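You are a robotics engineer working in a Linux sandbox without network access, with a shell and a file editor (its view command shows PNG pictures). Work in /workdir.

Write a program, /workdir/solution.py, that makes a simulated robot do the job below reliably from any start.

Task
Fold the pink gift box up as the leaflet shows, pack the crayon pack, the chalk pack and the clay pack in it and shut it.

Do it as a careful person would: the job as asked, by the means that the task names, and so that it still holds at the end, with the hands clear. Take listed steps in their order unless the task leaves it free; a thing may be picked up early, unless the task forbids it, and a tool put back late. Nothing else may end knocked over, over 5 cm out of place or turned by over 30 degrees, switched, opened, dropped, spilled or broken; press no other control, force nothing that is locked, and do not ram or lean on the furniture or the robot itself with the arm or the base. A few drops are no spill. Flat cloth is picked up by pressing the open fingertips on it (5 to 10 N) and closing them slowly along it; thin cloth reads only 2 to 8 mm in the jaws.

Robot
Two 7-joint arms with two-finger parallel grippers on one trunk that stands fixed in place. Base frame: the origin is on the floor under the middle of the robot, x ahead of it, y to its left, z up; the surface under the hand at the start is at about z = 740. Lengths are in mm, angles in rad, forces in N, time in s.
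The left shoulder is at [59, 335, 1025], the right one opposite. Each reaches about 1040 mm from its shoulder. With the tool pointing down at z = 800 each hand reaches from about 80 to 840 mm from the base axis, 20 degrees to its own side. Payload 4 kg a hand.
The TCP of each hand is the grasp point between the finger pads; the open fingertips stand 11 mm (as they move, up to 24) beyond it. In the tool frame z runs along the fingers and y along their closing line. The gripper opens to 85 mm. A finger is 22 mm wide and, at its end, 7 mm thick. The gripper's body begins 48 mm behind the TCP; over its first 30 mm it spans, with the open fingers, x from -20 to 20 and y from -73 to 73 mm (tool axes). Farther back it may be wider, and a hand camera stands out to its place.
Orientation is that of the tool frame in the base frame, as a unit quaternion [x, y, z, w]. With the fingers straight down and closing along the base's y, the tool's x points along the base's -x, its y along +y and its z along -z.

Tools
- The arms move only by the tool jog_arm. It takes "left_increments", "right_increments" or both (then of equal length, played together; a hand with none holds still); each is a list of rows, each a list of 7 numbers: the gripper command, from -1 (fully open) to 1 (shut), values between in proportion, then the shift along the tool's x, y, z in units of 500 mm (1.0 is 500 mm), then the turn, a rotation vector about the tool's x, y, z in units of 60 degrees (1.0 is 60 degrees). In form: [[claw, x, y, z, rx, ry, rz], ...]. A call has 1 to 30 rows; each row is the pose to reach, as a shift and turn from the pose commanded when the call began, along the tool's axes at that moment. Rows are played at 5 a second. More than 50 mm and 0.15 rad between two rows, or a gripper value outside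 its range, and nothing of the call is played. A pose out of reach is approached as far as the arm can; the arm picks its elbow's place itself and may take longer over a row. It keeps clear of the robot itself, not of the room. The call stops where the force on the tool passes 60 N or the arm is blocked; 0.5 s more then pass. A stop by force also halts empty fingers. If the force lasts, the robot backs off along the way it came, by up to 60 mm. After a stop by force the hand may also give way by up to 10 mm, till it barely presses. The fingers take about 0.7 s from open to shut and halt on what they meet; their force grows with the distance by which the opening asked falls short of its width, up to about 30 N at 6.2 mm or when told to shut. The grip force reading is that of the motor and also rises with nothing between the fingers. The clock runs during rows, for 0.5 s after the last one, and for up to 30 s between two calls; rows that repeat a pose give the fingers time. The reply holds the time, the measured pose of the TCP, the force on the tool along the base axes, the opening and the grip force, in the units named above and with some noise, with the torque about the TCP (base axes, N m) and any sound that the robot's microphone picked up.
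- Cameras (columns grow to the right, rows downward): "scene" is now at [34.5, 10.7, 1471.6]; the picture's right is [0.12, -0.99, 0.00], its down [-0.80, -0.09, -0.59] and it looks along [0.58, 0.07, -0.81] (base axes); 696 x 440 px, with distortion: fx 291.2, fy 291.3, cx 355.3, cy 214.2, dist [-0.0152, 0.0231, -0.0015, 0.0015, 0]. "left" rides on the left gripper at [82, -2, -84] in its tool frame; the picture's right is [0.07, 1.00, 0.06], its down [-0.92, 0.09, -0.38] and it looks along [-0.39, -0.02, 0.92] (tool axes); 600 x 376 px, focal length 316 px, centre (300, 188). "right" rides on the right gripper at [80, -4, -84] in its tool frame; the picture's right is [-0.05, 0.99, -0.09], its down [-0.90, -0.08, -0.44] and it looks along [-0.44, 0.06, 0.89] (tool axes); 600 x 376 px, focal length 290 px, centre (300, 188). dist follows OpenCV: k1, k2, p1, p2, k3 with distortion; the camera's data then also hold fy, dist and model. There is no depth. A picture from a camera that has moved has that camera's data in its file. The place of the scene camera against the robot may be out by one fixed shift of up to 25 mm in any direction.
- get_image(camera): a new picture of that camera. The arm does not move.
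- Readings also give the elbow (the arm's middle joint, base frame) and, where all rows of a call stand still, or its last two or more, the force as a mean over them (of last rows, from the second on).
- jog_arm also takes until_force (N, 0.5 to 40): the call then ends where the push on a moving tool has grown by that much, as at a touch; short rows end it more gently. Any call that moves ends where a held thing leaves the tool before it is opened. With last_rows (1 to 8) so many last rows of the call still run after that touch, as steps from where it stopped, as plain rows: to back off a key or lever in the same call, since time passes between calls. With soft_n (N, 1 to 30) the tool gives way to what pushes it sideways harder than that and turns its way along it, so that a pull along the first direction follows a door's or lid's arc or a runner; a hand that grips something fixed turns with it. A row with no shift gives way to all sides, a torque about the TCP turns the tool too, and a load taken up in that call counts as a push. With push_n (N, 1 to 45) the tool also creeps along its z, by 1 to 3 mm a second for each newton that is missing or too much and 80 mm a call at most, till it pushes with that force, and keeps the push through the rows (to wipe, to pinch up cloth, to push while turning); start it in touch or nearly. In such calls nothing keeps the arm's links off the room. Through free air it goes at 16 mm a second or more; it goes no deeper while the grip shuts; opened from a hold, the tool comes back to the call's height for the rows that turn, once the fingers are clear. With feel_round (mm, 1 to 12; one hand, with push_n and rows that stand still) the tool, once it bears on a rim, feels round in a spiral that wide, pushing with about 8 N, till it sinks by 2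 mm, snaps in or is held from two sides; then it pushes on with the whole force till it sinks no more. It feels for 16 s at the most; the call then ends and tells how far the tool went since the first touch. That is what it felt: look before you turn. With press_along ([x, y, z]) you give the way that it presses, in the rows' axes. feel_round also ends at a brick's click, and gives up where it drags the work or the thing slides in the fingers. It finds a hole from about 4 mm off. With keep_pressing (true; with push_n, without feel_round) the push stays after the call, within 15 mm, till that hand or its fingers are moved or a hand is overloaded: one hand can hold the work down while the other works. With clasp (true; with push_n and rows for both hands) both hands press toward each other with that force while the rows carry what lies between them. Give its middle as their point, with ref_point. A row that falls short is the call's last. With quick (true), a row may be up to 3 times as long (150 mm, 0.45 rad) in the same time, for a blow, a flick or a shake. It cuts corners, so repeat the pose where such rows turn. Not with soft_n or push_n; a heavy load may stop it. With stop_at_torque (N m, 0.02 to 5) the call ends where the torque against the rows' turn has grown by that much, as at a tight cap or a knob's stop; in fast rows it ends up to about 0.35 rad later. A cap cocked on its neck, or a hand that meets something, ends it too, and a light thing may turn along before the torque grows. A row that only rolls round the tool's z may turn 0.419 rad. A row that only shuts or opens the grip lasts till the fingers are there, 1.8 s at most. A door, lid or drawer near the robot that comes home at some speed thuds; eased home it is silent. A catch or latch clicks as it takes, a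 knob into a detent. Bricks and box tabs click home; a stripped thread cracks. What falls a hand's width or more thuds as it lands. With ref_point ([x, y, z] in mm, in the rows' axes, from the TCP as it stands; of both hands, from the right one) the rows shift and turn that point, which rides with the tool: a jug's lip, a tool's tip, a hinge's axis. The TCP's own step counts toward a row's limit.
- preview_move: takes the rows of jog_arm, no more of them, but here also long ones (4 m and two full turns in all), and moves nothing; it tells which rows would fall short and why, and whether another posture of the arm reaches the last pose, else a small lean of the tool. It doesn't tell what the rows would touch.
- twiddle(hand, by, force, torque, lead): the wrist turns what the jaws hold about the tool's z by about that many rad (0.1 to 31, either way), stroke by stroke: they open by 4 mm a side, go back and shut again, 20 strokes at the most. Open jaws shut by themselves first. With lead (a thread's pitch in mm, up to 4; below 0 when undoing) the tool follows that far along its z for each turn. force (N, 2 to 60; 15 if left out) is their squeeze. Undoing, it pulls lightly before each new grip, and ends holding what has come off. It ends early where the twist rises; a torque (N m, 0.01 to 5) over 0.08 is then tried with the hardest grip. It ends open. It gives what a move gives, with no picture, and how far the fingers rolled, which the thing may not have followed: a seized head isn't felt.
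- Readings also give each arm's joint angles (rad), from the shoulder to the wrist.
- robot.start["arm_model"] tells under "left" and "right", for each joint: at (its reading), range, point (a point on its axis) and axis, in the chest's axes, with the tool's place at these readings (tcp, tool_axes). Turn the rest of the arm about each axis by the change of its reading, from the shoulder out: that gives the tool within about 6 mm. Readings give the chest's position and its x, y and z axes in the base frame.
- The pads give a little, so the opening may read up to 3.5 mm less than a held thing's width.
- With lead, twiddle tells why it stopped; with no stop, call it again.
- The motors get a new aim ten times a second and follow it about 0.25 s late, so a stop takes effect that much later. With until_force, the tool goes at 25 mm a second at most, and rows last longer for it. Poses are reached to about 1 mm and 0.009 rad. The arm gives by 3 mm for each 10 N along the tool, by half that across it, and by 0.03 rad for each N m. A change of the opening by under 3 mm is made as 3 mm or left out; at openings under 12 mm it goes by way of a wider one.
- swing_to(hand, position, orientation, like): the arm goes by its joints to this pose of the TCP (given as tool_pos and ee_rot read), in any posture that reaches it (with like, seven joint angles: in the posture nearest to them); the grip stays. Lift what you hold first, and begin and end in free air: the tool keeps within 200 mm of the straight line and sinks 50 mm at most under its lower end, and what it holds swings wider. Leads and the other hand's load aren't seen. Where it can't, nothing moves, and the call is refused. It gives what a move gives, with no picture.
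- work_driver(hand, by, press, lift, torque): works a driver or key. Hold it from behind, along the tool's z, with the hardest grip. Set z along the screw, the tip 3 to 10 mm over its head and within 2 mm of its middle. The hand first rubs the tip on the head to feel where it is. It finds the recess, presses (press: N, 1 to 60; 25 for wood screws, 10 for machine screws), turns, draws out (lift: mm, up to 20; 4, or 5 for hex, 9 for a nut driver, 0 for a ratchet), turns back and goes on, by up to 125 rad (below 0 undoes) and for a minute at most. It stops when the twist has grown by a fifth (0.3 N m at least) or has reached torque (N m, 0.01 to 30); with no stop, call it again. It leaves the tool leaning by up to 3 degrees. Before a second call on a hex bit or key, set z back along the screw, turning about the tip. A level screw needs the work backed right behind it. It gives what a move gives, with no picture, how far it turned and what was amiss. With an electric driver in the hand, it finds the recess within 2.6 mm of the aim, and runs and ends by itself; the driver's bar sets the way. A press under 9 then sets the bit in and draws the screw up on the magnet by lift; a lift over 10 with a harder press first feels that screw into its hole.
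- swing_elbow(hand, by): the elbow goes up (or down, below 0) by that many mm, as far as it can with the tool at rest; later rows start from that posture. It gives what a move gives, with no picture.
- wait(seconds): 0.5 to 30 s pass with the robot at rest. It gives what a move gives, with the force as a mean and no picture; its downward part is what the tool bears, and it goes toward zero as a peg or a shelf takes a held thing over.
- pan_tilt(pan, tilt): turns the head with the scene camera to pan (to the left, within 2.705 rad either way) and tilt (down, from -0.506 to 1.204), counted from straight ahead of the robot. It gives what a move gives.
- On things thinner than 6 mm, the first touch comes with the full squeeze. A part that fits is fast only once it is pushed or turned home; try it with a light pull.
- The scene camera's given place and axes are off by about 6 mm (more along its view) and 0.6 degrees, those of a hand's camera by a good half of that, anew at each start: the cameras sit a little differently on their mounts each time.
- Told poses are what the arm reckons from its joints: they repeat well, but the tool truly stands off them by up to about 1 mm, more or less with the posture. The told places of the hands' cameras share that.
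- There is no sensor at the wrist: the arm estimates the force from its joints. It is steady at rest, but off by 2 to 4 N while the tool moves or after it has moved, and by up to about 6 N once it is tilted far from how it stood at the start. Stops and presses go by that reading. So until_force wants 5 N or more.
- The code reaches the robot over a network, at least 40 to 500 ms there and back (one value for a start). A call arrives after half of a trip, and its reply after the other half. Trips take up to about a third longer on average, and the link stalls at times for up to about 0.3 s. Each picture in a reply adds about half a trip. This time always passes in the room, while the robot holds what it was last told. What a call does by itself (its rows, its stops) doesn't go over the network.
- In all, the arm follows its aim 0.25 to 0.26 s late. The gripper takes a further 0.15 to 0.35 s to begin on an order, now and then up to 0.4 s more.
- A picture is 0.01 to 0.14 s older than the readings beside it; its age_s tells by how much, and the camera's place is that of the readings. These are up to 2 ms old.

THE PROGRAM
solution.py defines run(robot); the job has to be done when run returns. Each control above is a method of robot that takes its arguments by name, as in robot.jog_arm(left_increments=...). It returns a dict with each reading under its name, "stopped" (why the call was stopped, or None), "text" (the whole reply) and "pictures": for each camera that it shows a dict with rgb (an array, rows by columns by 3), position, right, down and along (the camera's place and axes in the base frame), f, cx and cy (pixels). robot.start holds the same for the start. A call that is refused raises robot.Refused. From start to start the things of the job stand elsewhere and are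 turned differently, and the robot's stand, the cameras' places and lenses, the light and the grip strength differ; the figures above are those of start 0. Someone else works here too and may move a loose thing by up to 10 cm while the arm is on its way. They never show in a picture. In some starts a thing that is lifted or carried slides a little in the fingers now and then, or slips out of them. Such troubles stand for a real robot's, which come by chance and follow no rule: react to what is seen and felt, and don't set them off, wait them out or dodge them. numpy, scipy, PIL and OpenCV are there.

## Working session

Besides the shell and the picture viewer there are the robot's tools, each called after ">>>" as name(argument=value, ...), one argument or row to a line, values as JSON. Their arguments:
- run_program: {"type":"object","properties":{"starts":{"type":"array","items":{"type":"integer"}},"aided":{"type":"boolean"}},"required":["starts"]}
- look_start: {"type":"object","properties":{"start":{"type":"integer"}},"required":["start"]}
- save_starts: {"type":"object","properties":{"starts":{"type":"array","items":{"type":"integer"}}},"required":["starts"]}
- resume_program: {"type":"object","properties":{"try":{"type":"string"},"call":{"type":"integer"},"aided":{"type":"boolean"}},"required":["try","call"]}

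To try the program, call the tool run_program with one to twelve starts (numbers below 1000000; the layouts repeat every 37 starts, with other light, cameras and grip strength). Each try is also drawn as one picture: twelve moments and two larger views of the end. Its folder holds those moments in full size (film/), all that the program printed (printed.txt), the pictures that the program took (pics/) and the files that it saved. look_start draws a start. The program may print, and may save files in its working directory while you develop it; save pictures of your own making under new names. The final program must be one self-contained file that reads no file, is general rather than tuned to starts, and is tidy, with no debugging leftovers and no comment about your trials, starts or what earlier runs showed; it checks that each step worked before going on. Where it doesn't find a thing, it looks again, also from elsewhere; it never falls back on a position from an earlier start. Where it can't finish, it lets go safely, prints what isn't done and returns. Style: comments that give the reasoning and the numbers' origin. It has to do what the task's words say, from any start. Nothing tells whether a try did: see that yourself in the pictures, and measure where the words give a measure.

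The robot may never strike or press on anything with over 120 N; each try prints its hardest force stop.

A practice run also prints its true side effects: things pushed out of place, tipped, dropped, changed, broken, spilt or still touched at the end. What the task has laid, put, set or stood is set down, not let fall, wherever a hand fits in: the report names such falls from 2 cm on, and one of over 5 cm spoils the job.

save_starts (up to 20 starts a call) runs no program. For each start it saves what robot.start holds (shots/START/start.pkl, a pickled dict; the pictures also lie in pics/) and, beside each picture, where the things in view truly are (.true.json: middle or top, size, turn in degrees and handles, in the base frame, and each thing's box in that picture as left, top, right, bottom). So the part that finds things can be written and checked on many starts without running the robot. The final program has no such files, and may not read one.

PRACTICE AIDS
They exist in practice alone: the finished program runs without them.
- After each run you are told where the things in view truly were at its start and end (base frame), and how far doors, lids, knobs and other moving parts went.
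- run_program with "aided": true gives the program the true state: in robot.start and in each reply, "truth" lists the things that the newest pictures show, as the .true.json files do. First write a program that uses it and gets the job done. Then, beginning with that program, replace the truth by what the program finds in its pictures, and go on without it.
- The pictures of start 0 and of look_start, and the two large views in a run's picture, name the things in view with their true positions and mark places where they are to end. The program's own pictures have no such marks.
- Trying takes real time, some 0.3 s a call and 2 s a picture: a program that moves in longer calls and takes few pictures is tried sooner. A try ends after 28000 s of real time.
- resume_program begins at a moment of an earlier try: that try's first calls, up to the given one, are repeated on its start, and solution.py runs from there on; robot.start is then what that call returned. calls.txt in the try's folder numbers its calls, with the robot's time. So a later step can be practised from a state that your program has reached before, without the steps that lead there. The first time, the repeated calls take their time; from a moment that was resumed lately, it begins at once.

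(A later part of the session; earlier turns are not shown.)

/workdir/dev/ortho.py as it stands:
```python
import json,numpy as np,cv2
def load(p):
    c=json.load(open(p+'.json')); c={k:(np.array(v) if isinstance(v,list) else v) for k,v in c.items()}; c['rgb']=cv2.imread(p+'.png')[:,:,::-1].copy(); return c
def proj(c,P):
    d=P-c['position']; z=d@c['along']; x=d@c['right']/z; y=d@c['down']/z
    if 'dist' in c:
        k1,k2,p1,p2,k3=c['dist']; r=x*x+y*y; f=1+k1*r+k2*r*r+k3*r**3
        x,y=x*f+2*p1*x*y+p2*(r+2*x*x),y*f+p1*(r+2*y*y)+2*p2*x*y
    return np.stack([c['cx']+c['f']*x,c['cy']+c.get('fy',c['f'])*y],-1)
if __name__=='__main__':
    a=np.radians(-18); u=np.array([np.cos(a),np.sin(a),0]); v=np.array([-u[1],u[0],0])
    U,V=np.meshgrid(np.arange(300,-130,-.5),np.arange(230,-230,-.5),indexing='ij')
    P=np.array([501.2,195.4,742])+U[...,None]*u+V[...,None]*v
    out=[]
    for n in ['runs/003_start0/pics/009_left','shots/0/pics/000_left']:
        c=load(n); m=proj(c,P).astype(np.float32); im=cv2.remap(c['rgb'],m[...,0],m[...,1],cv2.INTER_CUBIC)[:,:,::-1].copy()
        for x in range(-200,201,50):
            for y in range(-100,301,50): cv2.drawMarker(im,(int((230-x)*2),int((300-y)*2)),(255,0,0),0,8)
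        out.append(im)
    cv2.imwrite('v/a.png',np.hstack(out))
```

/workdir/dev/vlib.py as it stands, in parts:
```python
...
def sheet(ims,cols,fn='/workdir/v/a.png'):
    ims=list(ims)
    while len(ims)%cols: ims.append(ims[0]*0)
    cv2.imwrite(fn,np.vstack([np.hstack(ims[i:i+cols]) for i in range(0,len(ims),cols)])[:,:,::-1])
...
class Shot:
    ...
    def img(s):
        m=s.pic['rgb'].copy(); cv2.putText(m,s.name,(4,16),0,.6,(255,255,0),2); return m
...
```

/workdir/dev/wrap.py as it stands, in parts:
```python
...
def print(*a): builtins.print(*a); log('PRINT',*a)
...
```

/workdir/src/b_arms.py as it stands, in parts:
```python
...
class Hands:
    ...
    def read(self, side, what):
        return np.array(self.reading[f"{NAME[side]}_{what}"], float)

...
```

>>> run_program(
  starts=[52,62,56,53,49,60,37,57],
  aided=true,
)

```text
start 52: the program ran to its end; ended at 503 s after 204 calls; force stops 0; side effects: none; picture: runs/057_start52/film.png
truly, at the start (base frame, mm): pink gift box middle [636.0, 258.0, 732.0], turned -107.0 degrees; crayon pack middle [509.0, -162.0, 746.0], turned 106.0 degrees; pink gift box inside top [640.0, 257.0, 733.0], turned -107.0 degrees; chalk pack middle [593.0, -196.0, 747.0], turned 91.0 degrees; clay pack middle [679.0, -229.0, 747.0], turned -80.0 degrees; pink gift box right front ear middle [523.0, 173.0, 732.0], turned to -0.0 degrees (shut 90.0, open 0.0); gift board middle [580.0, -208.0, 733.0], turned 65.0 degrees; pink gift box front wall middle [555.0, 283.0, 732.0], turned to 0.0 degrees (shut 90.0, open 0.0); pink gift box right outer wall middle [601.0, 141.0, 732.0], turned to -0.0 degrees (shut 90.0, open 0.0); pink gift box right wall top middle [591.0, 110.0, 732.0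], turned to 0.0 degrees (shut 90.0, open 0.0); pink gift box right inner wall middle [582.0, 79.0, 732.0], turned to 0.0 degrees (shut 90.0, open 0.0); pink gift box right back ear middle [684.0, 124.0, 732.0], turned to 0.0 degrees (shut 90.0, open 0.0); pink gift box left front ear middle [589.0, 392.0, 732.0], turned to -0.0 degrees (shut 90.0, open 0.0); pink gift box back wall middle [718.0, 233.0, 732.0], turned to -0.0 degrees (shut 90.0, open 0.0); pink gift box left outer wall middle [672.0, 375.0, 732.0], turned to -0.0 degrees (shut 90.0, open 0.0); pink gift box left wall top middle [681.0, 406.0, 732.0], turned to 0.0 degrees (shut 90.0, open 0.0)
truly, at the end (base frame, mm): pink gift box middle [630.0, 139.0, 732.0], turned -111.0 degrees; crayon pack middle [509.0, -162.0, 746.0], turned 106.0 degrees; pink gift box inside top [633.0, 138.0, 733.0], turned -111.0 degrees; chalk pack middle [593.0, -196.0, 747.0], turned 91.0 degrees; clay pack middle [679.0, -229.0, 747.0], turned -80.0 degrees; pink gift box right front ear middle [563.0, 63.0, 762.0], turned to 79.4 degrees (shut 90.0, open 0.0); pink gift box front wall middle [573.0, 160.0, 760.0], turned to 82.8 degrees (shut 90.0, open 0.0); pink gift box left lid wing middle [804.0, 183.0, 801.0], turned to 0.1 degrees (shut 90.0, open 0.0); pink gift box left front ear middle [626.0, 230.0, 762.0], turned to 103.1 degrees (shut 90.0, open 0.0); pink gift box left inner wall middle [696.0, 313.0, 732.0], turned to 0.2 degrees (shut 90.0, open 0.0); pink gift box left wall top middle [685.0, 284.0, 732.0], turned to -0.0 degrees (shut 90.0, open 0.0); pink gift box left back ear middle [745.0, 218.0, 747.0], turned to -3.9 degrees (shut 90.0, open 0.0); pink gift box right back ear middle [658.0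, 36.0, 768.0], turned to 98.9 degrees (shut 90.0, open 0.0); pink gift box left outer wall middle [673.0, 253.0, 732.0], turned to 0.0 degrees (shut 90.0, open 0.0); pink gift box right outer wall middle [586.0, 24.0, 732.0], turned to 0.1 degrees (shut 90.0, open 0.0); pink gift box right wall top middle [574.0, -6.0, 732.0], turned to 0.0 degrees (shut 90.0, open 0.0)
truly, parts that move: pink gift box right front ear turns from 90 (shut) to 0 (open) degrees: -0 at the start, -6 to 148.6 on the way, 79.4 at the end; pink gift box front wall turns from 90 (shut) to 0 (open) degrees: 0 at the start, -0.9 to 138.9 on the way, 82.8 at the end; pink gift box right outer wall turns from 90 (shut) to 0 (open) degrees: -0 at the start, -0 to 2.2 on the way, 0.1 at the end; pink gift box right wall top turns from 90 (shut) to 0 (open) degrees: 0 at the start, 0 to 0.1 on the way, 0 at the end; pink gift box right inner wall turns from 90 (shut) to 0 (open) degrees: 0 at the start, 0 to 0 on the way, -0 at the end; pink gift box right back ear turns from 90 (shut) to 0 (open) degrees: 0 at the start, -24.1 to 166.5 on the way, 98.9 at the end; pink gift box left front ear turns from 90 (shut) to 0 (open) degrees: -0 at the start, -6 to 172 on the way, 103.1 at the end; pink gift box back wall turns from 90 (shut) to 0 (open) degrees: -0 at the start, -0 to 146.4 on the way, 37.8 at the end
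Trying again: a crease stands at 37 degrees instead of 65..100.
Trying again: the box was moved before it was held.
Trying again: the box was moved before it was held.
Stopped: a crease stands at 38 degrees instead of 65..100. Not done: fold the left back ear, set the back wall upright, roll the left wall, roll the right wall, put the first pack in, put the second pack in, put the third pack in, fold the left wing, fold the right wing, fold the tuck flap, shut the lid.

start 62: the program ran to its end; ended at 721 s after 339 calls; force stops 0; side effects: none; picture: runs/057_start62/film.png
truly, at the start (base frame, mm): pink gift box middle [617.0, 274.0, 732.0], turned -89.0 degrees; crayon pack middle [867.0, -182.0, 745.0], turned -51.0 degrees; pink gift box inside top [621.0, 274.0, 733.0], turned -89.0 degrees; chalk pack middle [763.0, -197.0, 747.0], turned -99.0 degrees; clay pack middle [678.0, -230.0, 746.0], turned 173.0 degrees; red paint bottle middle [527.0, -223.0, 794.0], turned -18.0 degrees; pink gift box front wall middle [532.0, 272.0, 732.0], turned to 0.0 degrees (shut 90.0, open 0.0); pink gift box right front ear middle [536.0, 157.0, 732.0], turned to -0.0 degrees (shut 90.0, open 0.0); pink gift box right outer wall middle [620.0, 151.0, 732.0], turned to -0.0 degrees (shut 90.0, open 0.0); pink gift box left front ear middle [530.0, 387.0, 732.0], turned to -0.0 degrees (shut 90.0, open 0.0); pink gift box right wall top middle [621.0, 119.0, 732.0], turned to 0.0 degrees (shut 90.0, open 0.0); pink gift box right inner wall middle [621.0, 87.0, 732.0], turned to 0.0 degrees (shut 90.0, open 0.0); pink gift box left outer wall middle [614.0, 396.0, 732.0], turned to -0.0 degrees (shut 90.0, open 0.0); gift board middle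 [770.0, -188.0, 733.0], turned 103.0 degrees; pink gift box back wall middle [703.0, 276.0, 732.0], turned to -0.0 degrees (shut 90.0, open 0.0); pink gift box right back ear middle [704.0, 161.0, 732.0], turned to 0.0 degrees (shut 90.0, open 0.0)
truly, at the end (base frame, mm): pink gift box middle [574.0, 255.0, 732.0], turned -92.0 degrees; crayon pack middle [580.0, 227.0, 742.0], turned -3.0 degrees; pink gift box inside top [578.0, 255.0, 733.0], turned -92.0 degrees; chalk pack middle [768.0, -194.0, 747.0], turned -99.0 degrees; clay pack middle [575.0, 318.0, 743.0], turned -1.0 degrees; pink gift box tuck flap middle [630.0, 254.0, 925.0], turned to -0.0 degrees (shut 90.0, open 0.0); pink gift box right lid wing middle [627.0, 150.0, 846.0], turned to 1.3 degrees (shut 90.0, open 0.0); pink gift box left lid wing middle [633.0, 357.0, 846.0], turned to 1.3 degrees (shut 90.0, open 0.0); pink gift box lid middle [630.0, 254.0, 845.0], turned to 0.6 degrees (shut 90.0, open 0.0); pink gift box right wall top middle [571.0, 165.0, 790.0], turned to 89.5 degrees (shut 90.0, open 0.0); pink gift box left wall top middle [576.0, 345.0, 790.0], turned to 91.6 degrees (shut 90.0, open 0.0); pink gift box right inner wall middle [571.0, 169.0, 761.0], turned to 89.8 degrees (shut 90.0, open 0.0); pink gift box right outer wall middle [571.0, 162.0, 761.0], turned to 89.5 degrees (shut 90.0, open 0.0); pink gift box left outer wall middle [576.0, 349.0, 761.0], turned to 89.5 degrees (shut 90.0, open 0.0); pink gift box right front ear middle [539.0, 166.0, 760.0], turned to 89.5 degrees (shut 90.0, open 0.0); pink gift box left inner wall middle [576.0, 341.0, 761.0], turned to 87.7 degrees (shut 90.0, open 0.0)
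truly, parts that move: pink gift box front wall turns from 90 (shut) to 0 (open) degrees: 0 at the start, -1.1 to 138.9 on the way, 89.6 at the end; pink gift box right front ear turns from 90 (shut) to 0 (open) degrees: -0 at the start, -6 to 156 on the way, 89.5 at the end; pink gift box right outer wall turns from 90 (shut) to 0 (open) degrees: -0 at the start, -0 to 90.5 on the way, 89.5 at the end; pink gift box left front ear turns from 90 (shut) to 0 (open) degrees: -0 at the start, -6 to 163.8 on the way, 89.5 at the end; pink gift box right wall top turns from 90 (shut) to 0 (open) degrees: 0 at the start, 0 to 98.5 on the way, 89.5 at the end; pink gift box right inner wall turns from 90 (shut) to 0 (open) degrees: 0 at the start, 0 to 108.2 on the way, 89.8 at the end; pink gift box left outer wall turns from 90 (shut) to 0 (open) degrees: -0 at the start, -0.1 to 90.6 on the way, 89.5 at the end; pink gift box back wall turns from 90 (shut) to 0 (open) degrees: -0 at the start, -0 to 140.5 on the way, 89.6 at the end
Trying again: the crayon pack does not lie in its place.
Trying again: stopped in row 5 (right hand): the arm was blocked; the commanded pose is now the measured one.
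Trying again: the crayon pack is nowhere to be seen.
Stopped: the crayon pack is nowhere to be seen. Not done: put the second pack in, put the third pack in, fold the left wing, fold the right wing, fold the tuck flap, shut the lid.

start 56: the program ran to its end; ended at 235 s after 120 calls; force stops 0; side effects: none; picture: runs/057_start56/film.png
truly, at the start (base frame, mm): pink gift box middle [383.0, 425.0, 734.0], turned -1.0 degrees; crayon pack middle [547.0, -49.0, 748.0], turned -4.0 degrees; pink gift box inside top [383.0, 429.0, 736.0], turned -1.0 degrees; chalk pack middle [565.0, 94.0, 748.0], turned -85.0 degrees; clay pack middle [575.0, 8.0, 748.0], turned 176.0 degrees; pink gift box right back ear middle [499.0, 508.0, 734.0], turned to 0.0 degrees (shut 90.0, open 0.0); pink gift box right outer wall middle [505.0, 424.0, 734.0], turned to -0.0 degrees (shut 90.0, open 0.0); pink gift box right wall top middle [538.0, 424.0, 734.0], turned to 0.0 degrees (shut 90.0, open 0.0); pink gift box back wall middle [384.0, 511.0, 734.0], turned to -0.0 degrees (shut 90.0, open 0.0); pink gift box right inner wall middle [569.0, 423.0, 734.0], turned to 0.0 degrees (shut 90.0, open 0.0); pink gift box right lid wing middle [488.0, 595.0, 734.0], turned to 0.0 degrees (shut 90.0, open 0.0); pink gift box right front ear middle [497.0, 340.0, 734.0], turned to -0.0 degrees (shut 90.0, open 0.0); pink gift box lid middle [385.0, 595.0, 734.0], turned to -0.0 degrees (shut 90.0, open 0.0); pink gift box front wall middle [382.0, 340.0, 734.0], turned to 0.0 degrees (shut 90.0, open 0.0); pink gift box left back ear middle [269.0, 511.0, 734.0], turned to 0.0 degrees (shut 90.0, open 0.0); pink gift box tuck flap middle [385.0, 675.0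, 734.0], turned to -0.0 degrees (shut 90.0, open 0.0)
truly, at the end (base frame, mm): pink gift box middle [426.0, 293.0, 772.0], turned -86.0 degrees; crayon pack middle [546.0, -85.0, 748.0], turned 10.0 degrees; pink gift box inside top [430.0, 293.0, 770.0], turned -86.0 degrees; chalk pack middle [533.0, 57.0, 748.0], turned -74.0 degrees; clay pack middle [560.0, -23.0, 748.0], turned -170.0 degrees; pink gift box left front ear middle [391.0, 405.0, 832.0], turned to -1.1 degrees (shut 90.0, open 0.0); pink gift box right front ear middle [405.0, 176.0, 832.0], turned to -1.1 degrees (shut 90.0, open 0.0); pink gift box left inner wall middle [414.0, 479.0, 773.0], turned to 0.5 degrees (shut 90.0, open 0.0); pink gift box right inner wall middle [438.0, 106.0, 773.0], turned to -0.1 degrees (shut 90.0, open 0.0); pink gift box left wall top middle [416.0, 447.0, 772.0], turned to -0.4 degrees (shut 90.0, open 0.0); pink gift box right wall top middle [436.0, 138.0, 772.0], turned to 0.1 degrees (shut 90.0, open 0.0); pink gift box left outer wall middle [418.0, 415.0, 772.0], turned to 0.6 degrees (shut 90.0, open 0.0); pink gift box right outer wall middle [434.0, 170.0, 772.0], turned to 0.6 degrees (shut 90.0, open 0.0); pink gift box front wall middle [399.0, 291.0, 833.0], turned to 82.3 degrees (shut 90.0, open 0.0); pink gift box left back ear middle [488.0, 412.0, 734.0], turned to 0.1 degrees (shut 90.0, open 0.0); pink gift box right back ear middle [503.0, 183.0, 734.0], turned to 0.1 degrees (shut 90.0, open 0.0)
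truly, parts that move: pink gift box right back ear turns from 90 (shut) to 0 (open) degrees: 0 at the start, 0 to 0.1 on the way, 0.1 at the end; pink gift box right outer wall turns from 90 (shut) to 0 (open) degrees: -0 at the start, -1.7 to 1.7 on the way, 0.6 at the end; pink gift box right wall top turns from 90 (shut) to 0 (open) degrees: 0 at the start, -1.4 to 0.1 on the way, 0.1 at the end; pink gift box back wall turns from 90 (shut) to 0 (open) degrees: -0 at the start, -0 to 84.4 on the way, 40.6 at the end; pink gift box right inner wall turns from 90 (shut) to 0 (open) degrees: 0 at the start, -1.4 to 0 on the way, -0.1 at the end; pink gift box right lid wing turns from 90 (shut) to 0 (open) degrees: 0 at the start, 0 to 0.1 on the way, 0.1 at the end; pink gift box right front ear turns from 90 (shut) to 0 (open) degrees: -0 at the start, -6.7 to -0 on the way, -1.1 at the end; pink gift box lid turns from 90 (shut) to 0 (open) degrees: -0 at the start, -0 to 0.6 on the way, 0.5 at the end
Trying again: a crease stands at 104 degrees instead of 30..65.
Trying again: the box does not look as it should.
Trying again: the box does not look as it should.
Stopped: the box does not look as it should. Not done: fold the front wall, fold the back wall, fold the right front ear, fold the right back ear, fold the left front ear, fold the left back ear, set the back wall upright, roll the left wall, roll the right wall, put the first pack in, put the second pack in, put the third pack in, fold the left wing, fold the right wing, fold the tuck flap, shut the lid.

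start 53: the program ran to its end; ended at 840 s after 335 calls; force stops 0; side effects: none; picture: runs/057_start53/film.png
truly, at the start (base frame, mm): pink gift box middle [430.0, 79.0, 740.0], turned -116.0 degrees; crayon pack middle [562.0, -398.0, 754.0], turned 51.0 degrees; pink gift box inside top [433.0, 77.0, 741.0], turned -116.0 degrees; chalk pack middle [481.0, -349.0, 756.0], turned 118.0 degrees; clay pack middle [457.0, -267.0, 755.0], turned -139.0 degrees; red paint bottle middle [349.0, -431.0, 802.0], turned -26.0 degrees; gift board middle [496.0, -342.0, 741.0], turned 43.0 degrees; pink gift box back wall middle [507.0, 41.0, 740.0], turned to -0.0 degrees (shut 90.0, open 0.0); pink gift box front wall middle [353.0, 117.0, 740.0], turned to 0.0 degrees (shut 90.0, open 0.0); pink gift box left outer wall middle [484.0, 189.0, 740.0], turned to -0.0 degrees (shut 90.0, open 0.0); pink gift box left back ear middle [556.0, 145.0, 740.0], turned to 0.0 degrees (shut 90.0, open 0.0); pink gift box right outer wall middle [376.0, -31.0, 740.0], turned to -0.0 degrees (shut 90.0, open 0.0); pink gift box right back ear middle [454.0, -61.0, 740.0], turned to 0.0 degrees (shut 90.0, open 0.0); pink gift box lid middle [582.0, 4.0, 740.0], turned to -0.0 degrees (shut 90.0, open 0.0); pink gift box left wall top middle [498.0, 218.0, 740.0], turned to 0.0 degrees (shut 90.0, open 0.0); pink gift box left front ear middle [405.0, 219.0, 740.0], turned to -0.0 degrees (shut 90.0, open 0.0)
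truly, at the end (base frame, mm): pink gift box middle [474.0, 155.0, 740.0], turned -88.0 degrees; crayon pack middle [471.0, 209.0, 751.0], turned -176.0 degrees; pink gift box inside top [478.0, 155.0, 741.0], turned -88.0 degrees; chalk pack middle [475.0, 104.0, 753.0], turned -179.0 degrees; clay pack middle [473.0, 155.0, 752.0], turned 2.0 degrees; pink gift box left wall top middle [471.0, 245.0, 798.0], turned to 88.5 degrees (shut 90.0, open 0.0); pink gift box left lid wing middle [472.0, 237.0, 774.0], turned to 91.1 degrees (shut 90.0, open 0.0); pink gift box left outer wall middle [470.0, 249.0, 769.0], turned to 89.5 degrees (shut 90.0, open 0.0); pink gift box left inner wall middle [471.0, 242.0, 770.0], turned to 90.8 degrees (shut 90.0, open 0.0); pink gift box lid middle [475.0, 155.0, 796.0], turned to 91.5 degrees (shut 90.0, open 0.0); pink gift box front wall middle [417.0, 153.0, 769.0], turned to 89.4 degrees (shut 90.0, open 0.0); pink gift box tuck flap middle [420.0, 153.0, 768.0], turned to 88.0 degrees (shut 90.0, open 0.0); pink gift box back wall middle [530.0, 157.0, 769.0], turned to 90.9 degrees (shut 90.0, open 0.0); pink gift box right wall top middle [477.0, 65.0, 798.0], turned to 89.3 degrees (shut 90.0, open 0.0); pink gift box right lid wing middle [478.0, 75.0, 774.0], turned to 93.9 degrees (shut 90.0, open 0.0); pink gift box right inner wall middle [477.0, 69.0, 769.0], turned to 90.0 degrees (shut 90.0, open 0.0)
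truly, parts that move: pink gift box back wall turns from 90 (shut) to 0 (open) degrees: -0 at the start, -0 to 148.2 on the way, 90.9 at the end; pink gift box front wall turns from 90 (shut) to 0 (open) degrees: 0 at the start, -7.7 to 139.4 on the way, 89.4 at the end; pink gift box left outer wall turns from 90 (shut) to 0 (open) degrees: -0 at the start, -0 to 90.6 on the way, 89.5 at the end; pink gift box left back ear turns from 90 (shut) to 0 (open) degrees: 0 at the start, -28.6 to 155.9 on the way, 89.5 at the end; pink gift box right outer wall turns from 90 (shut) to 0 (open) degrees: -0 at the start, -0 to 90.5 on the way, 89.5 at the end; pink gift box right back ear turns from 90 (shut) to 0 (open) degrees: 0 at the start, -28.7 to 158.8 on the way, 89.5 at the end; pink gift box lid turns from 90 (shut) to 0 (open) degrees: -0 at the start, -6.8 to 91.5 on the way, 91.5 at the end; pink gift box left wall top turns from 90 (shut) to 0 (open) degrees: 0 at the start, -0.6 to 97.9 on the way, 88.5 at the end
Trying again: a crease stands at 147 degrees instead of 86..98.
Trying again: a crease stands at 148 degrees instead of 86..98.
Trying again: a crease stands at 147 degrees instead of 86..98.
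Stopped: a crease stands at 147 degrees instead of 86..98. Not done: shut the lid.

start 49: the program ran to its end; ended at 696 s after 251 calls; force stops 0; side effects: none; picture: runs/057_start49/film.png
truly, at the start (base frame, mm): pink gift box middle [420.0, 307.0, 748.0], turned -120.0 degrees; crayon pack middle [598.0, -177.0, 761.0], turned 119.0 degrees; pink gift box inside top [424.0, 305.0, 749.0], turned -120.0 degrees; chalk pack middle [580.0, -84.0, 763.0], turned 22.0 degrees; clay pack middle [532.0, 13.0, 763.0], turned 44.0 degrees; pink gift box left back ear middle [550.0, 365.0, 748.0], turned to 0.0 degrees (shut 90.0, open 0.0); pink gift box back wall middle [495.0, 265.0, 748.0], turned to -0.0 degrees (shut 90.0, open 0.0); pink gift box left outer wall middle [481.0, 414.0, 748.0], turned to -0.0 degrees (shut 90.0, open 0.0); pink gift box left lid wing middle [619.0, 312.0, 748.0], turned to 0.0 degrees (shut 90.0, open 0.0); pink gift box lid middle [567.0, 223.0, 748.0], turned to -0.0 degrees (shut 90.0, open 0.0); pink gift box left wall top middle [497.0, 442.0, 748.0], turned to 0.0 degrees (shut 90.0, open 0.0); pink gift box left inner wall middle [512.0, 469.0, 748.0], turned to 0.0 degrees (shut 90.0, open 0.0); pink gift box left front ear middle [404.0, 448.0, 748.0], turned to -0.0 degrees (shut 90.0, open 0.0); pink gift box front wall middle [346.0, 349.0, 748.0], turned to 0.0 degrees (shut 90.0, open 0.0); pink gift box right back ear middle [436.0, 166.0, 748.0], turned to 0.0 degrees (shut 90.0, open 0.0); pink gift box tuck flap middle [637.0, 183.0, 748.0], turned to -0.0 degrees (shut 90.0, open 0.0)
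truly, at the end (base frame, mm): pink gift box middle [446.0, 255.0, 748.0], turned -93.0 degrees; crayon pack middle [442.0, 207.0, 758.0], turned 174.0 degrees; pink gift box inside top [450.0, 255.0, 749.0], turned -93.0 degrees; chalk pack middle [447.0, 261.0, 760.0], turned -4.0 degrees; clay pack middle [449.0, 313.0, 760.0], turned -5.0 degrees; pink gift box left lid wing middle [448.0, 336.0, 821.0], turned to 91.4 degrees (shut 90.0, open 0.0); pink gift box left wall top middle [451.0, 345.0, 806.0], turned to 90.5 degrees (shut 90.0, open 0.0); pink gift box tuck flap middle [387.0, 258.0, 865.0], turned to 46.1 degrees (shut 90.0, open 0.0); pink gift box left outer wall middle [451.0, 348.0, 777.0], turned to 89.5 degrees (shut 90.0, open 0.0); pink gift box lid middle [457.0, 254.0, 838.0], turned to 53.6 degrees (shut 90.0, open 0.0); pink gift box front wall middle [390.0, 258.0, 777.0], turned to 90.6 degrees (shut 90.0, open 0.0); pink gift box back wall middle [502.0, 252.0, 777.0], turned to 90.8 degrees (shut 90.0, open 0.0); pink gift box right lid wing middle [439.0, 174.0, 821.0], turned to 92.1 degrees (shut 90.0, open 0.0); pink gift box right wall top middle [440.0, 165.0, 806.0], turned to 92.6 degrees (shut 90.0, open 0.0); pink gift box right inner wall middle [441.0, 169.0, 777.0], turned to 86.6 degrees (shut 90.0, open 0.0); pink gift box right front ear middle [409.0, 167.0, 775.0], turned to 89.5 degrees (shut 90.0, open 0.0)
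truly, parts that move: pink gift box left back ear turns from 90 (shut) to 0 (open) degrees: 0 at the start, -27.8 to 157.7 on the way, 89.5 at the end; pink gift box back wall turns from 90 (shut) to 0 (open) degrees: -0 at the start, -0 to 141.1 on the way, 90.8 at the end; pink gift box left outer wall turns from 90 (shut) to 0 (open) degrees: -0 at the start, -0.1 to 90.5 on the way, 89.5 at the end; pink gift box left lid wing turns from 90 (shut) to 0 (open) degrees: 0 at the start, 0 to 156.7 on the way, 91.4 at the end; pink gift box lid turns from 90 (shut) to 0 (open) degrees: -0 at the start, -5.5 to 86.7 on the way, 53.6 at the end; pink gift box left wall top turns from 90 (shut) to 0 (open) degrees: 0 at the start, -0.6 to 97.9 on the way, 90.5 at the end; pink gift box left inner wall turns from 90 (shut) to 0 (open) degrees: 0 at the start, 0 to 109.5 on the way, 88.8 at the end; pink gift box left front ear turns from 90 (shut) to 0 (open) degrees: -0 at the start, -6.7 to 159.8 on the way, 89.5 at the end
The box is folded, packed and shut.

start 60: the program ran to its end; ended at 75 s after 29 calls; force stops 1, the hardest at 60 N; side effects: none; picture: runs/057_start60/film.png
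truly, at the start (base frame, mm): pink gift box middle [357.0, 184.0, 748.0], turned -53.0 degrees; crayon pack middle [507.0, -213.0, 762.0], turned 154.0 degrees; pink gift box inside top [360.0, 186.0, 750.0], turned -53.0 degrees; chalk pack middle [490.0, -306.0, 764.0], turned -124.0 degrees; clay pack middle [456.0, -385.0, 763.0], turned 7.0 degrees; gift board middle [484.0, -300.0, 750.0], turned 163.0 degrees; pink gift box right outer wall middle [430.0, 86.0, 748.0], turned to -0.0 degrees (shut 90.0, open 0.0); pink gift box right back ear middle [493.0, 142.0, 748.0], turned to 0.0 degrees (shut 90.0, open 0.0); pink gift box right wall top middle [450.0, 60.0, 748.0], turned to 0.0 degrees (shut 90.0, open 0.0); pink gift box right inner wall middle [469.0, 34.0, 748.0], turned to 0.0 degrees (shut 90.0, open 0.0); pink gift box back wall middle [426.0, 235.0, 748.0], turned to -0.0 degrees (shut 90.0, open 0.0); pink gift box right front ear middle [358.0, 42.0, 748.0], turned to -0.0 degrees (shut 90.0, open 0.0); pink gift box right lid wing middle [556.0, 203.0, 748.0], turned to 0.0 degrees (shut 90.0, open 0.0); pink gift box front wall middle [289.0, 133.0, 748.0], turned to 0.0 degrees (shut 90.0, open 0.0); pink gift box lid middle [493.0, 285.0, 748.0], turned to -0.0 degrees (shut 90.0, open 0.0); box leaflet middle [770.0, -199.0, 879.0], turned -89.0 degrees
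truly, at the end (base frame, mm): pink gift box middle [333.0, 232.0, 748.0], turned -54.0 degrees; crayon pack middle [507.0, -213.0, 762.0], turned 154.0 degrees; pink gift box inside top [336.0, 234.0, 750.0], turned -54.0 degrees; chalk pack middle [490.0, -306.0, 764.0], turned -124.0 degrees; clay pack middle [456.0, -385.0, 763.0], turned 7.0 degrees; pink gift box right outer wall middle [404.0, 133.0, 748.0], turned to 0.0 degrees (shut 90.0, open 0.0); pink gift box right wall top middle [423.0, 106.0, 748.0], turned to -0.0 degrees (shut 90.0, open 0.0); pink gift box left outer wall middle [261.0, 331.0, 748.0], turned to 0.0 degrees (shut 90.0, open 0.0); pink gift box left wall top middle [242.0, 358.0, 748.0], turned to -0.0 degrees (shut 90.0, open 0.0); pink gift box left back ear middle [334.0, 374.0, 748.0], turned to 0.1 degrees (shut 90.0, open 0.0); pink gift box right inner wall middle [442.0, 81.0, 748.0], turned to 0.0 degrees (shut 90.0, open 0.0); pink gift box left inner wall middle [224.0, 384.0, 748.0], turned to -0.0 degrees (shut 90.0, open 0.0); pink gift box right front ear middle [332.0, 90.0, 748.0], turned to 0.1 degrees (shut 90.0, open 0.0); pink gift box right back ear middle [468.0, 188.0, 748.0], turned to 0.1 degrees (shut 90.0, open 0.0); pink gift box left front ear middle [197.0, 276.0, 748.0], turned to 0.1 degrees (shut 90.0, open 0.0); pink gift box left lid wing middle [411.0, 415.0, 748.0], turned to 0.0 degrees (shut 90.0, open 0.0)
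truly, parts that move: pink gift box right outer wall turns from 90 (shut) to 0 (open) degrees: -0 at the start, -0 to -0 on the way, 0 at the end; pink gift box right back ear turns from 90 (shut) to 0 (open) degrees: 0 at the start, 0 to 0.1 on the way, 0.1 at the end; pink gift box right wall top turns from 90 (shut) to 0 (open) degrees: 0 at the start, 0 to 0 on the way, -0 at the end; pink gift box right inner wall turns from 90 (shut) to 0 (open) degrees: 0 at the start, 0 to 0 on the way, 0 at the end; pink gift box back wall turns from 90 (shut) to 0 (open) degrees: -0 at the start, -0 to -0 on the way, -0 at the end; pink gift box right front ear turns from 90 (shut) to 0 (open) degrees: -0 at the start, -0 to 0.1 on the way, 0.1 at the end; pink gift box right lid wing turns from 90 (shut) to 0 (open) degrees: 0 at the start, 0 to 0 on the way, 0 at the end; pink gift box front wall turns from 90 (shut) to 0 (open) degrees: 0 at the start, 0 to 0.2 on the way, 0.2 at the end
Trying again: stopped in row 5 (right hand): the force on the tool passed its limit at 60 N (the readings are from after the stop); the commanded pose is now the measured one.
Trying again: stopped in row 17 (left hand): the arm was blocked (upper arm on something outside); the commanded pose is now the measured one.
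Stopped: stopped in row 6 (left hand): the arm was blocked; the commanded pose is now the measured one. Not done: lay the flat box out, fold the front wall, fold the back wall, fold the right front ear, fold the right back ear, fold the left front ear, fold the left back ear, set the back wall upright, roll the left wall, roll the right wall, put the first pack in, put the second pack in, put the third pack in, fold the left wing, fold the right wing, fold the tuck flap, shut the lid.

start 37: the program ran to its end; ended at 815 s after 329 calls; force stops 0; side effects: none; picture: runs/057_start37/film.png
truly, at the start (base frame, mm): pink gift box middle [501.0, 195.0, 741.0], turned -108.0 degrees; crayon pack middle [740.0, -153.0, 755.0], turned 99.0 degrees; pink gift box inside top [505.0, 194.0, 742.0], turned -108.0 degrees; chalk pack middle [660.0, -158.0, 756.0], turned -84.0 degrees; clay pack middle [570.0, -184.0, 755.0], turned 53.0 degrees; pink gift box front wall middle [420.0, 222.0, 741.0], turned to 0.0 degrees (shut 90.0, open 0.0); pink gift box left outer wall middle [539.0, 312.0, 741.0], turned to -0.0 degrees (shut 90.0, open 0.0); pink gift box left front ear middle [456.0, 331.0, 741.0], turned to -0.0 degrees (shut 90.0, open 0.0); pink gift box left wall top middle [549.0, 343.0, 741.0], turned to 0.0 degrees (shut 90.0, open 0.0); pink gift box back wall middle [583.0, 169.0, 741.0], turned to -0.0 degrees (shut 90.0, open 0.0); pink gift box left back ear middle [617.0, 279.0, 741.0], turned to 0.0 degrees (shut 90.0, open 0.0); pink gift box left inner wall middle [559.0, 373.0, 741.0], turned to 0.0 degrees (shut 90.0, open 0.0); pink gift box right front ear middle [386.0, 112.0, 741.0], turned to -0.0 degrees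 (shut 90.0, open 0.0); pink gift box right outer wall middle [463.0, 79.0, 741.0], turned to -0.0 degrees (shut 90.0, open 0.0); pink gift box right back ear middle [546.0, 60.0, 741.0], turned to 0.0 degrees (shut 90.0, open 0.0); gift board middle [651.0, -176.0, 742.0], turned 95.0 degrees
truly, at the end (base frame, mm): pink gift box middle [483.0, 138.0, 741.0], turned -88.0 degrees; crayon pack middle [485.0, 86.0, 752.0], turned -178.0 degrees; pink gift box inside top [487.0, 138.0, 742.0], turned -88.0 degrees; chalk pack middle [481.0, 139.0, 753.0], turned 3.0 degrees; clay pack middle [481.0, 191.0, 752.0], turned -176.0 degrees; pink gift box left wall top middle [479.0, 228.0, 799.0], turned to 92.0 degrees (shut 90.0, open 0.0); pink gift box left lid wing middle [480.0, 219.0, 775.0], turned to 93.3 degrees (shut 90.0, open 0.0); pink gift box left outer wall middle [479.0, 232.0, 770.0], turned to 89.5 degrees (shut 90.0, open 0.0); pink gift box left inner wall middle [479.0, 225.0, 770.0], turned to 87.3 degrees (shut 90.0, open 0.0); pink gift box lid middle [484.0, 138.0, 797.0], turned to 91.5 degrees (shut 90.0, open 0.0); pink gift box front wall middle [426.0, 136.0, 770.0], turned to 89.4 degrees (shut 90.0, open 0.0); pink gift box tuck flap middle [429.0, 136.0, 769.0], turned to 88.0 degrees (shut 90.0, open 0.0); pink gift box back wall middle [539.0, 141.0, 770.0], turned to 90.9 degrees (shut 90.0, open 0.0); pink gift box right wall top middle [487.0, 48.0, 799.0], turned to 91.5 degrees (shut 90.0, open 0.0); pink gift box right lid wing middle [487.0, 58.0, 776.0], turned to 95.1 degrees (shut 90.0, open 0.0); pink gift box right inner wall middle [487.0, 52.0, 770.0], turned to 87.8 degrees (shut 90.0, open 0.0)
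truly, parts that move: pink gift box front wall turns from 90 (shut) to 0 (open) degrees: 0 at the start, -7.4 to 139.3 on the way, 89.4 at the end; pink gift box left outer wall turns from 90 (shut) to 0 (open) degrees: -0 at the start, -0.7 to 90.5 on the way, 89.5 at the end; pink gift box left front ear turns from 90 (shut) to 0 (open) degrees: -0 at the start, -6.7 to 164.7 on the way, 89.5 at the end; pink gift box left wall top turns from 90 (shut) to 0 (open) degrees: 0 at the start, -0.6 to 98.1 on the way, 92 at the end; pink gift box back wall turns from 90 (shut) to 0 (open) degrees: -0 at the start, -0 to 141.1 on the way, 90.9 at the end; pink gift box left back ear turns from 90 (shut) to 0 (open) degrees: 0 at the start, -28.4 to 159 on the way, 89.5 at the end; pink gift box left inner wall turns from 90 (shut) to 0 (open) degrees: 0 at the start, 0 to 109.4 on the way, 87.3 at the end; pink gift box right front ear turns from 90 (shut) to 0 (open) degrees: -0 at the start, -6.7 to 157 on the way, 89.5 at the end
Trying again: a crease stands at 149 degrees instead of 86..98.
Trying again: a crease stands at 150 degrees instead of 86..98.
Trying again: a crease stands at 147 degrees instead of 86..98.
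Stopped: a crease stands at 151 degrees instead of 86..98. Not done: shut the lid.

start 57: the program ran to its end; ended at 884 s after 359 calls; force stops 0; side effects: none; picture: runs/057_start57/film.png
truly, at the start (base frame, mm): pink gift box middle [493.0, 152.0, 739.0], turned -67.0 degrees; crayon pack middle [546.0, -166.0, 752.0], turned -25.0 degrees; pink gift box inside top [497.0, 154.0, 740.0], turned -67.0 degrees; chalk pack middle [635.0, -132.0, 754.0], turned -153.0 degrees; clay pack middle [716.0, -96.0, 753.0], turned 37.0 degrees; pink gift box back wall middle [572.0, 186.0, 739.0], turned to -0.0 degrees (shut 90.0, open 0.0); pink gift box left outer wall middle [445.0, 265.0, 739.0], turned to -0.0 degrees (shut 90.0, open 0.0); pink gift box front wall middle [414.0, 119.0, 739.0], turned to 0.0 degrees (shut 90.0, open 0.0); pink gift box left back ear middle [525.0, 291.0, 739.0], turned to 0.0 degrees (shut 90.0, open 0.0); pink gift box right outer wall middle [541.0, 39.0, 739.0], turned to -0.0 degrees (shut 90.0, open 0.0); pink gift box right back ear middle [615.0, 80.0, 739.0], turned to 0.0 degrees (shut 90.0, open 0.0); pink gift box lid middle [649.0, 219.0, 739.0], turned to -0.0 degrees (shut 90.0, open 0.0); pink gift box left wall top middle [432.0, 295.0, 739.0], turned to 0.0 degrees (shut 90.0, open 0.0); gift board middle [635.0, -132.0, 740.0], turned -75.0 degrees; pink gift box left front ear middle [370.0, 225.0, 739.0], turned to -0.0 degrees (shut 90.0, open 0.0); pink gift box left lid wing middle [609.0, 314.0, 739.0], turned to 0.0 degrees (shut 90.0, open 0.0)
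truly, at the end (base frame, mm): pink gift box middle [473.0, 157.0, 739.0], turned -89.0 degrees; crayon pack middle [475.0, 106.0, 749.0], turned -1.0 degrees; pink gift box inside top [477.0, 157.0, 740.0], turned -89.0 degrees; chalk pack middle [470.0, 159.0, 752.0], turned -179.0 degrees; clay pack middle [475.0, 214.0, 750.0], turned 1.0 degrees; pink gift box left wall top middle [471.0, 248.0, 797.0], turned to 89.2 degrees (shut 90.0, open 0.0); pink gift box left lid wing middle [472.0, 238.0, 773.0], turned to 93.5 degrees (shut 90.0, open 0.0); pink gift box left outer wall middle [471.0, 251.0, 768.0], turned to 89.5 degrees (shut 90.0, open 0.0); pink gift box left inner wall middle [471.0, 244.0, 768.0], turned to 90.1 degrees (shut 90.0, open 0.0); pink gift box lid middle [474.0, 157.0, 795.0], turned to 91.5 degrees (shut 90.0, open 0.0); pink gift box front wall middle [416.0, 156.0, 768.0], turned to 89.5 degrees (shut 90.0, open 0.0); pink gift box tuck flap middle [419.0, 156.0, 767.0], turned to 88.0 degrees (shut 90.0, open 0.0); pink gift box back wall middle [529.0, 158.0, 768.0], turned to 90.9 degrees (shut 90.0, open 0.0); pink gift box right wall top middle [474.0, 67.0, 797.0], turned to 92.8 degrees (shut 90.0, open 0.0); pink gift box right lid wing middle [475.0, 77.0, 773.0], turned to 94.8 degrees (shut 90.0, open 0.0); pink gift box right inner wall middle [474.0, 71.0, 768.0], turned to 86.5 degrees (shut 90.0, open 0.0)
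truly, parts that move: pink gift box back wall turns from 90 (shut) to 0 (open) degrees: -0 at the start, -0 to 141.7 on the way, 90.9 at the end; pink gift box left outer wall turns from 90 (shut) to 0 (open) degrees: -0 at the start, -0.2 to 90.6 on the way, 89.5 at the end; pink gift box front wall turns from 90 (shut) to 0 (open) degrees: 0 at the start, -3.2 to 139.5 on the way, 89.5 at the end; pink gift box left back ear turns from 90 (shut) to 0 (open) degrees: 0 at the start, -28.5 to 160.2 on the way, 89.5 at the end; pink gift box right outer wall turns from 90 (shut) to 0 (open) degrees: -0 at the start, -0 to 90.5 on the way, 89.5 at the end; pink gift box right back ear turns from 90 (shut) to 0 (open) degrees: 0 at the start, -28 to 155.8 on the way, 89.5 at the end; pink gift box lid turns from 90 (shut) to 0 (open) degrees: -0 at the start, -7.2 to 91.5 on the way, 91.5 at the end; pink gift box left wall top turns from 90 (shut) to 0 (open) degrees: 0 at the start, -0.6 to 97.9 on the way, 89.2 at the end
Trying again: there is nothing to press on.
Trying again: a crease stands at 149 degrees instead of 86..98.
Trying again: a crease stands at 149 degrees instead of 86..98.
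Trying again: a crease stands at 148 degrees instead of 86..98.
Stopped: a crease stands at 147 degrees instead of 86..98. Not done: shut the lid.
```

```bash
cd /workdir; awk '/^== 16/{p=1} p' runs/057_start49/log.txt | cut -c1-170 | head -14; echo; awk '/^== 16/{p=1} p' runs/057_start37/log.txt | cut -c1-170 | head -12; echo; sed -n 1,24p runs/057_start60/log.txt | cut -c1-190
```

```text
== 16 shut_lid call 235
236 655s shut_lid556/approach box-1,-1,0 y1 t0 |r 31,-36,223 w85.1 
237 658s shut_lid557 tk=51 lid=51 |r -43,-6,117 F1,-1,6 w85.1 
238 663s shut_lid558 box2,0,0 y2 t0 tk=101 lid=57 cray2,-49,12y-0t0 chal3,6,14y1t0 |r -24,-5,104 F-3,-1,7 w39.1 
239 665s shut_lid559 tk=103 lid=63 F=91 |r -31,-5,90 F-4,-5,18 w41.6 
240 667s shut_lid560 tk=58 lid=69 |r -48,-7,88 F1,-2,5 w75.9 
241 670s shut_lid561 tk=45 lid=86 |r -58,-6,66 F2,-2,16 w77.5 
242 680s shut_lid562 wait: tk=42 
243 683s shut_lid563 tk=46 lid=57 |r -63,-6,117 w75.7 
244 687s look132/approach lid=54 B=91 |r 24,-191,199 w0.0 
245 687s look722/look133 get_image:right
  LOOK moved 2.5,0.3,0.9 err 0.7,0.7,-0.6
  CHECK {'lid': 89, 'tuck': 100}
PRINT The box is folded, packed and shut.

== 16 shut_lid call 237
238 608s shut_lid556/approach box-1,0,0 y1 t0 |r 31,-35,225 w85.2 
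239 611s shut_lid557 lid=50 |r -42,-5,119 F2,-2,4 w85.2 
240 615s shut_lid558 tk=107 lid=54 |r -23,-5,106 F-3,-1,4 w40.4 
241 617s shut_lid559 box0,0,0 y1 t0 lid=71 |r -32,-5,81 F-2,0,4 w40.0 
242 620s shut_lid560 tk=101 |r -50,-5,90 w75.2 
243 622s shut_lid561 tk=88 lid=91 |r -63,-4,61 F1,-1,8 w76.4 
244 633s shut_lid562 wait: 
245 635s shut_lid563 |r -63,-4,118 w75.2 
246 639s look132/approach box-1,0,0 y1 t0 B=91 |r 25,-190,200 w0.0 
247 639s look722/look133 get_image:right
  LOOK moved 0.3,0.0,0.3 err 0.9,0.4,-0.4

== 0 lay_out call 0
1 4s step_aside41/unwind-538 swing_to: 
2 16s step_aside41/unwind-538 swing_to: 
3 18s find_blank_157/scene_view120 pan_tilt: 
4 19s find_blank_157/scene_view121 wait: 
5 19s find_blank_157/scene_view122 get_image:scene
6 19s lay_out196/find_blank_165 get_image:left box-27,-10,7 y1 t0
7 30s lay_out212/drag180 box-10,-2,7 y13 t0 |l 0,95,40 w0.0 |r 1,-95,27 w0.0 LIMl[4, 7] 
  SHORT left 12.3 0.006 [-1.03  0.76 -0.98  2.54  1.34  0.18 -3.08]
8 32s drag181/press box-11,53,7 y13 t0 |l 1,94,35 w0.0 |r -8,16,15 w0.0 LIMl[4, 7] stops so far: 1, the hardest at 60 N stopped in row 5 (right hand): the force on the tool passed its limit 
PRINT Trying again: stopped in row 5 (right hand): the force on the tool passed its limit at 60 N (the readings are from after the stop); the commanded pose is now the measured one.
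9 32s clear_hands720 get_image:scene
10 35s clear_hands573/let_go box-10,53,7 y13 t0 |l 2,124,99 w24.1 stops so far: 1, the hardest at 60 N
11 36s clear_hands720/clear_hands575 |l 2,124,179 w24.1 stops so far: 1, the hardest at 60 N
12 38s clear_hands573/let_go box-14,52,7 y12 t0 |r -6,-19,76 w24.1 stops so far: 1, the hardest at 60 N
13 40s clear_hands720/clear_hands575 |r -7,-20,179 w24.1 stops so far: 1, the hardest at 60 N
14 40s clear_hands720 get_image:scene
15 46s step_aside41/unwind-538 swing_to: stops so far: 1, the hardest at 60 N
16 49s step_aside41/unwind-538 swing_to: stops so far: 1, the hardest at 60 N
17 50s find_blank_157/scene_view120 pan_tilt: stops so far: 1, the hardest at 60 N
18 52s find_blank_157/scene_view121 wait: stops so far: 1, the hardest at 60 N
19 52s find_blank_157/scene_view122 get_image:scene
20 52s lay_out196/find_blank_165 get_image:left box9,1,7 y0 t0
21 63s lay_out212/drag180 box-11,-2,7 y12 t0 |l -2,97,39 w0.0 |r -2,-95,37 w0.0 LIMl[4] the left upper arm leant on something, up to 15 N stops so far: 2, the hardest at 60 N stopped in row 
```

```bash
cd /workdir && export OMP_NUM_THREADS=1; cat > /tmp/m.py <<'E'
exec(open('/workdir/dev/vlib.py').read())
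S=[Shot(f'/workdir/runs/057_start60/p{n:03d}.pkl') for n in (6,9,14)]
for s in S: print({k:np.round(v,2).tolist() for k,v in s.last.items() if 'joint' in k or 'tool_pos' in k})
print(S[1].last['text'][:50], S[1].last['stopped'])
sheet([S[1].img(),S[2].img()],2)
E
python3 /tmp/m.py; ls runs/057_start60/film | tr '\n' ' '
```

```text
{'left_tool_pos': [500.1, 334.1, 1063.7], 'left_joint angles': [-0.14, 0.32, -0.01, 1.42, -0.18, 1.42, -1.41], 'right_tool_pos': [499.6, -334.2, 1063.9], 'right_joint angles': [-0.18, 0.33, -0.06, 1.42, -0.16, 1.42, 1.72]}
{'left_tool_pos': [325.7, 286.1, 797.3], 'left_joint angles': [-1.0, 0.75, -0.93, 2.53, 1.34, 0.16, -3.08], 'right_tool_pos': [357.1, 191.1, 775.9], 'right_joint angles': [0.6, 0.94, -0.39, 1.55, -0.3, 0.52, 1.52], "left joints allow a turn about the tool's z of": [6.28, -1.92], "right joints allow a turn about the tool's z of": [5.24, -2.62]}
{'left_tool_pos': [315.1, 313.2, 940.3], 'left_joint angles': [-1.58, 0.83, -1.85, 2.31, 0.6, 0.88, -2.59], 'right_tool_pos': [372.8, 158.0, 939.8], 'right_joint angles': [0.53, 0.65, -0.38, 1.48, -0.3, 0.87, 1.43], "right joints allow a turn about the tool's z of": [5.06, -2.62]}
time_s: 31.5
left_tool_pos: [325.7, 286.1, 797.3]
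 stopped in row 5 (right hand): the force on the tool passed its limit at 60 N (the readings are from after the stop); the commanded pose is now the measured one
00_0s.png 01_16s.png 02_30s.png 03_32s.png 04_38s.png 05_46s.png 06_52s.png 07_63s.png 08_64s.png 09_67s.png 10_75s.png 11_75s.png 
```

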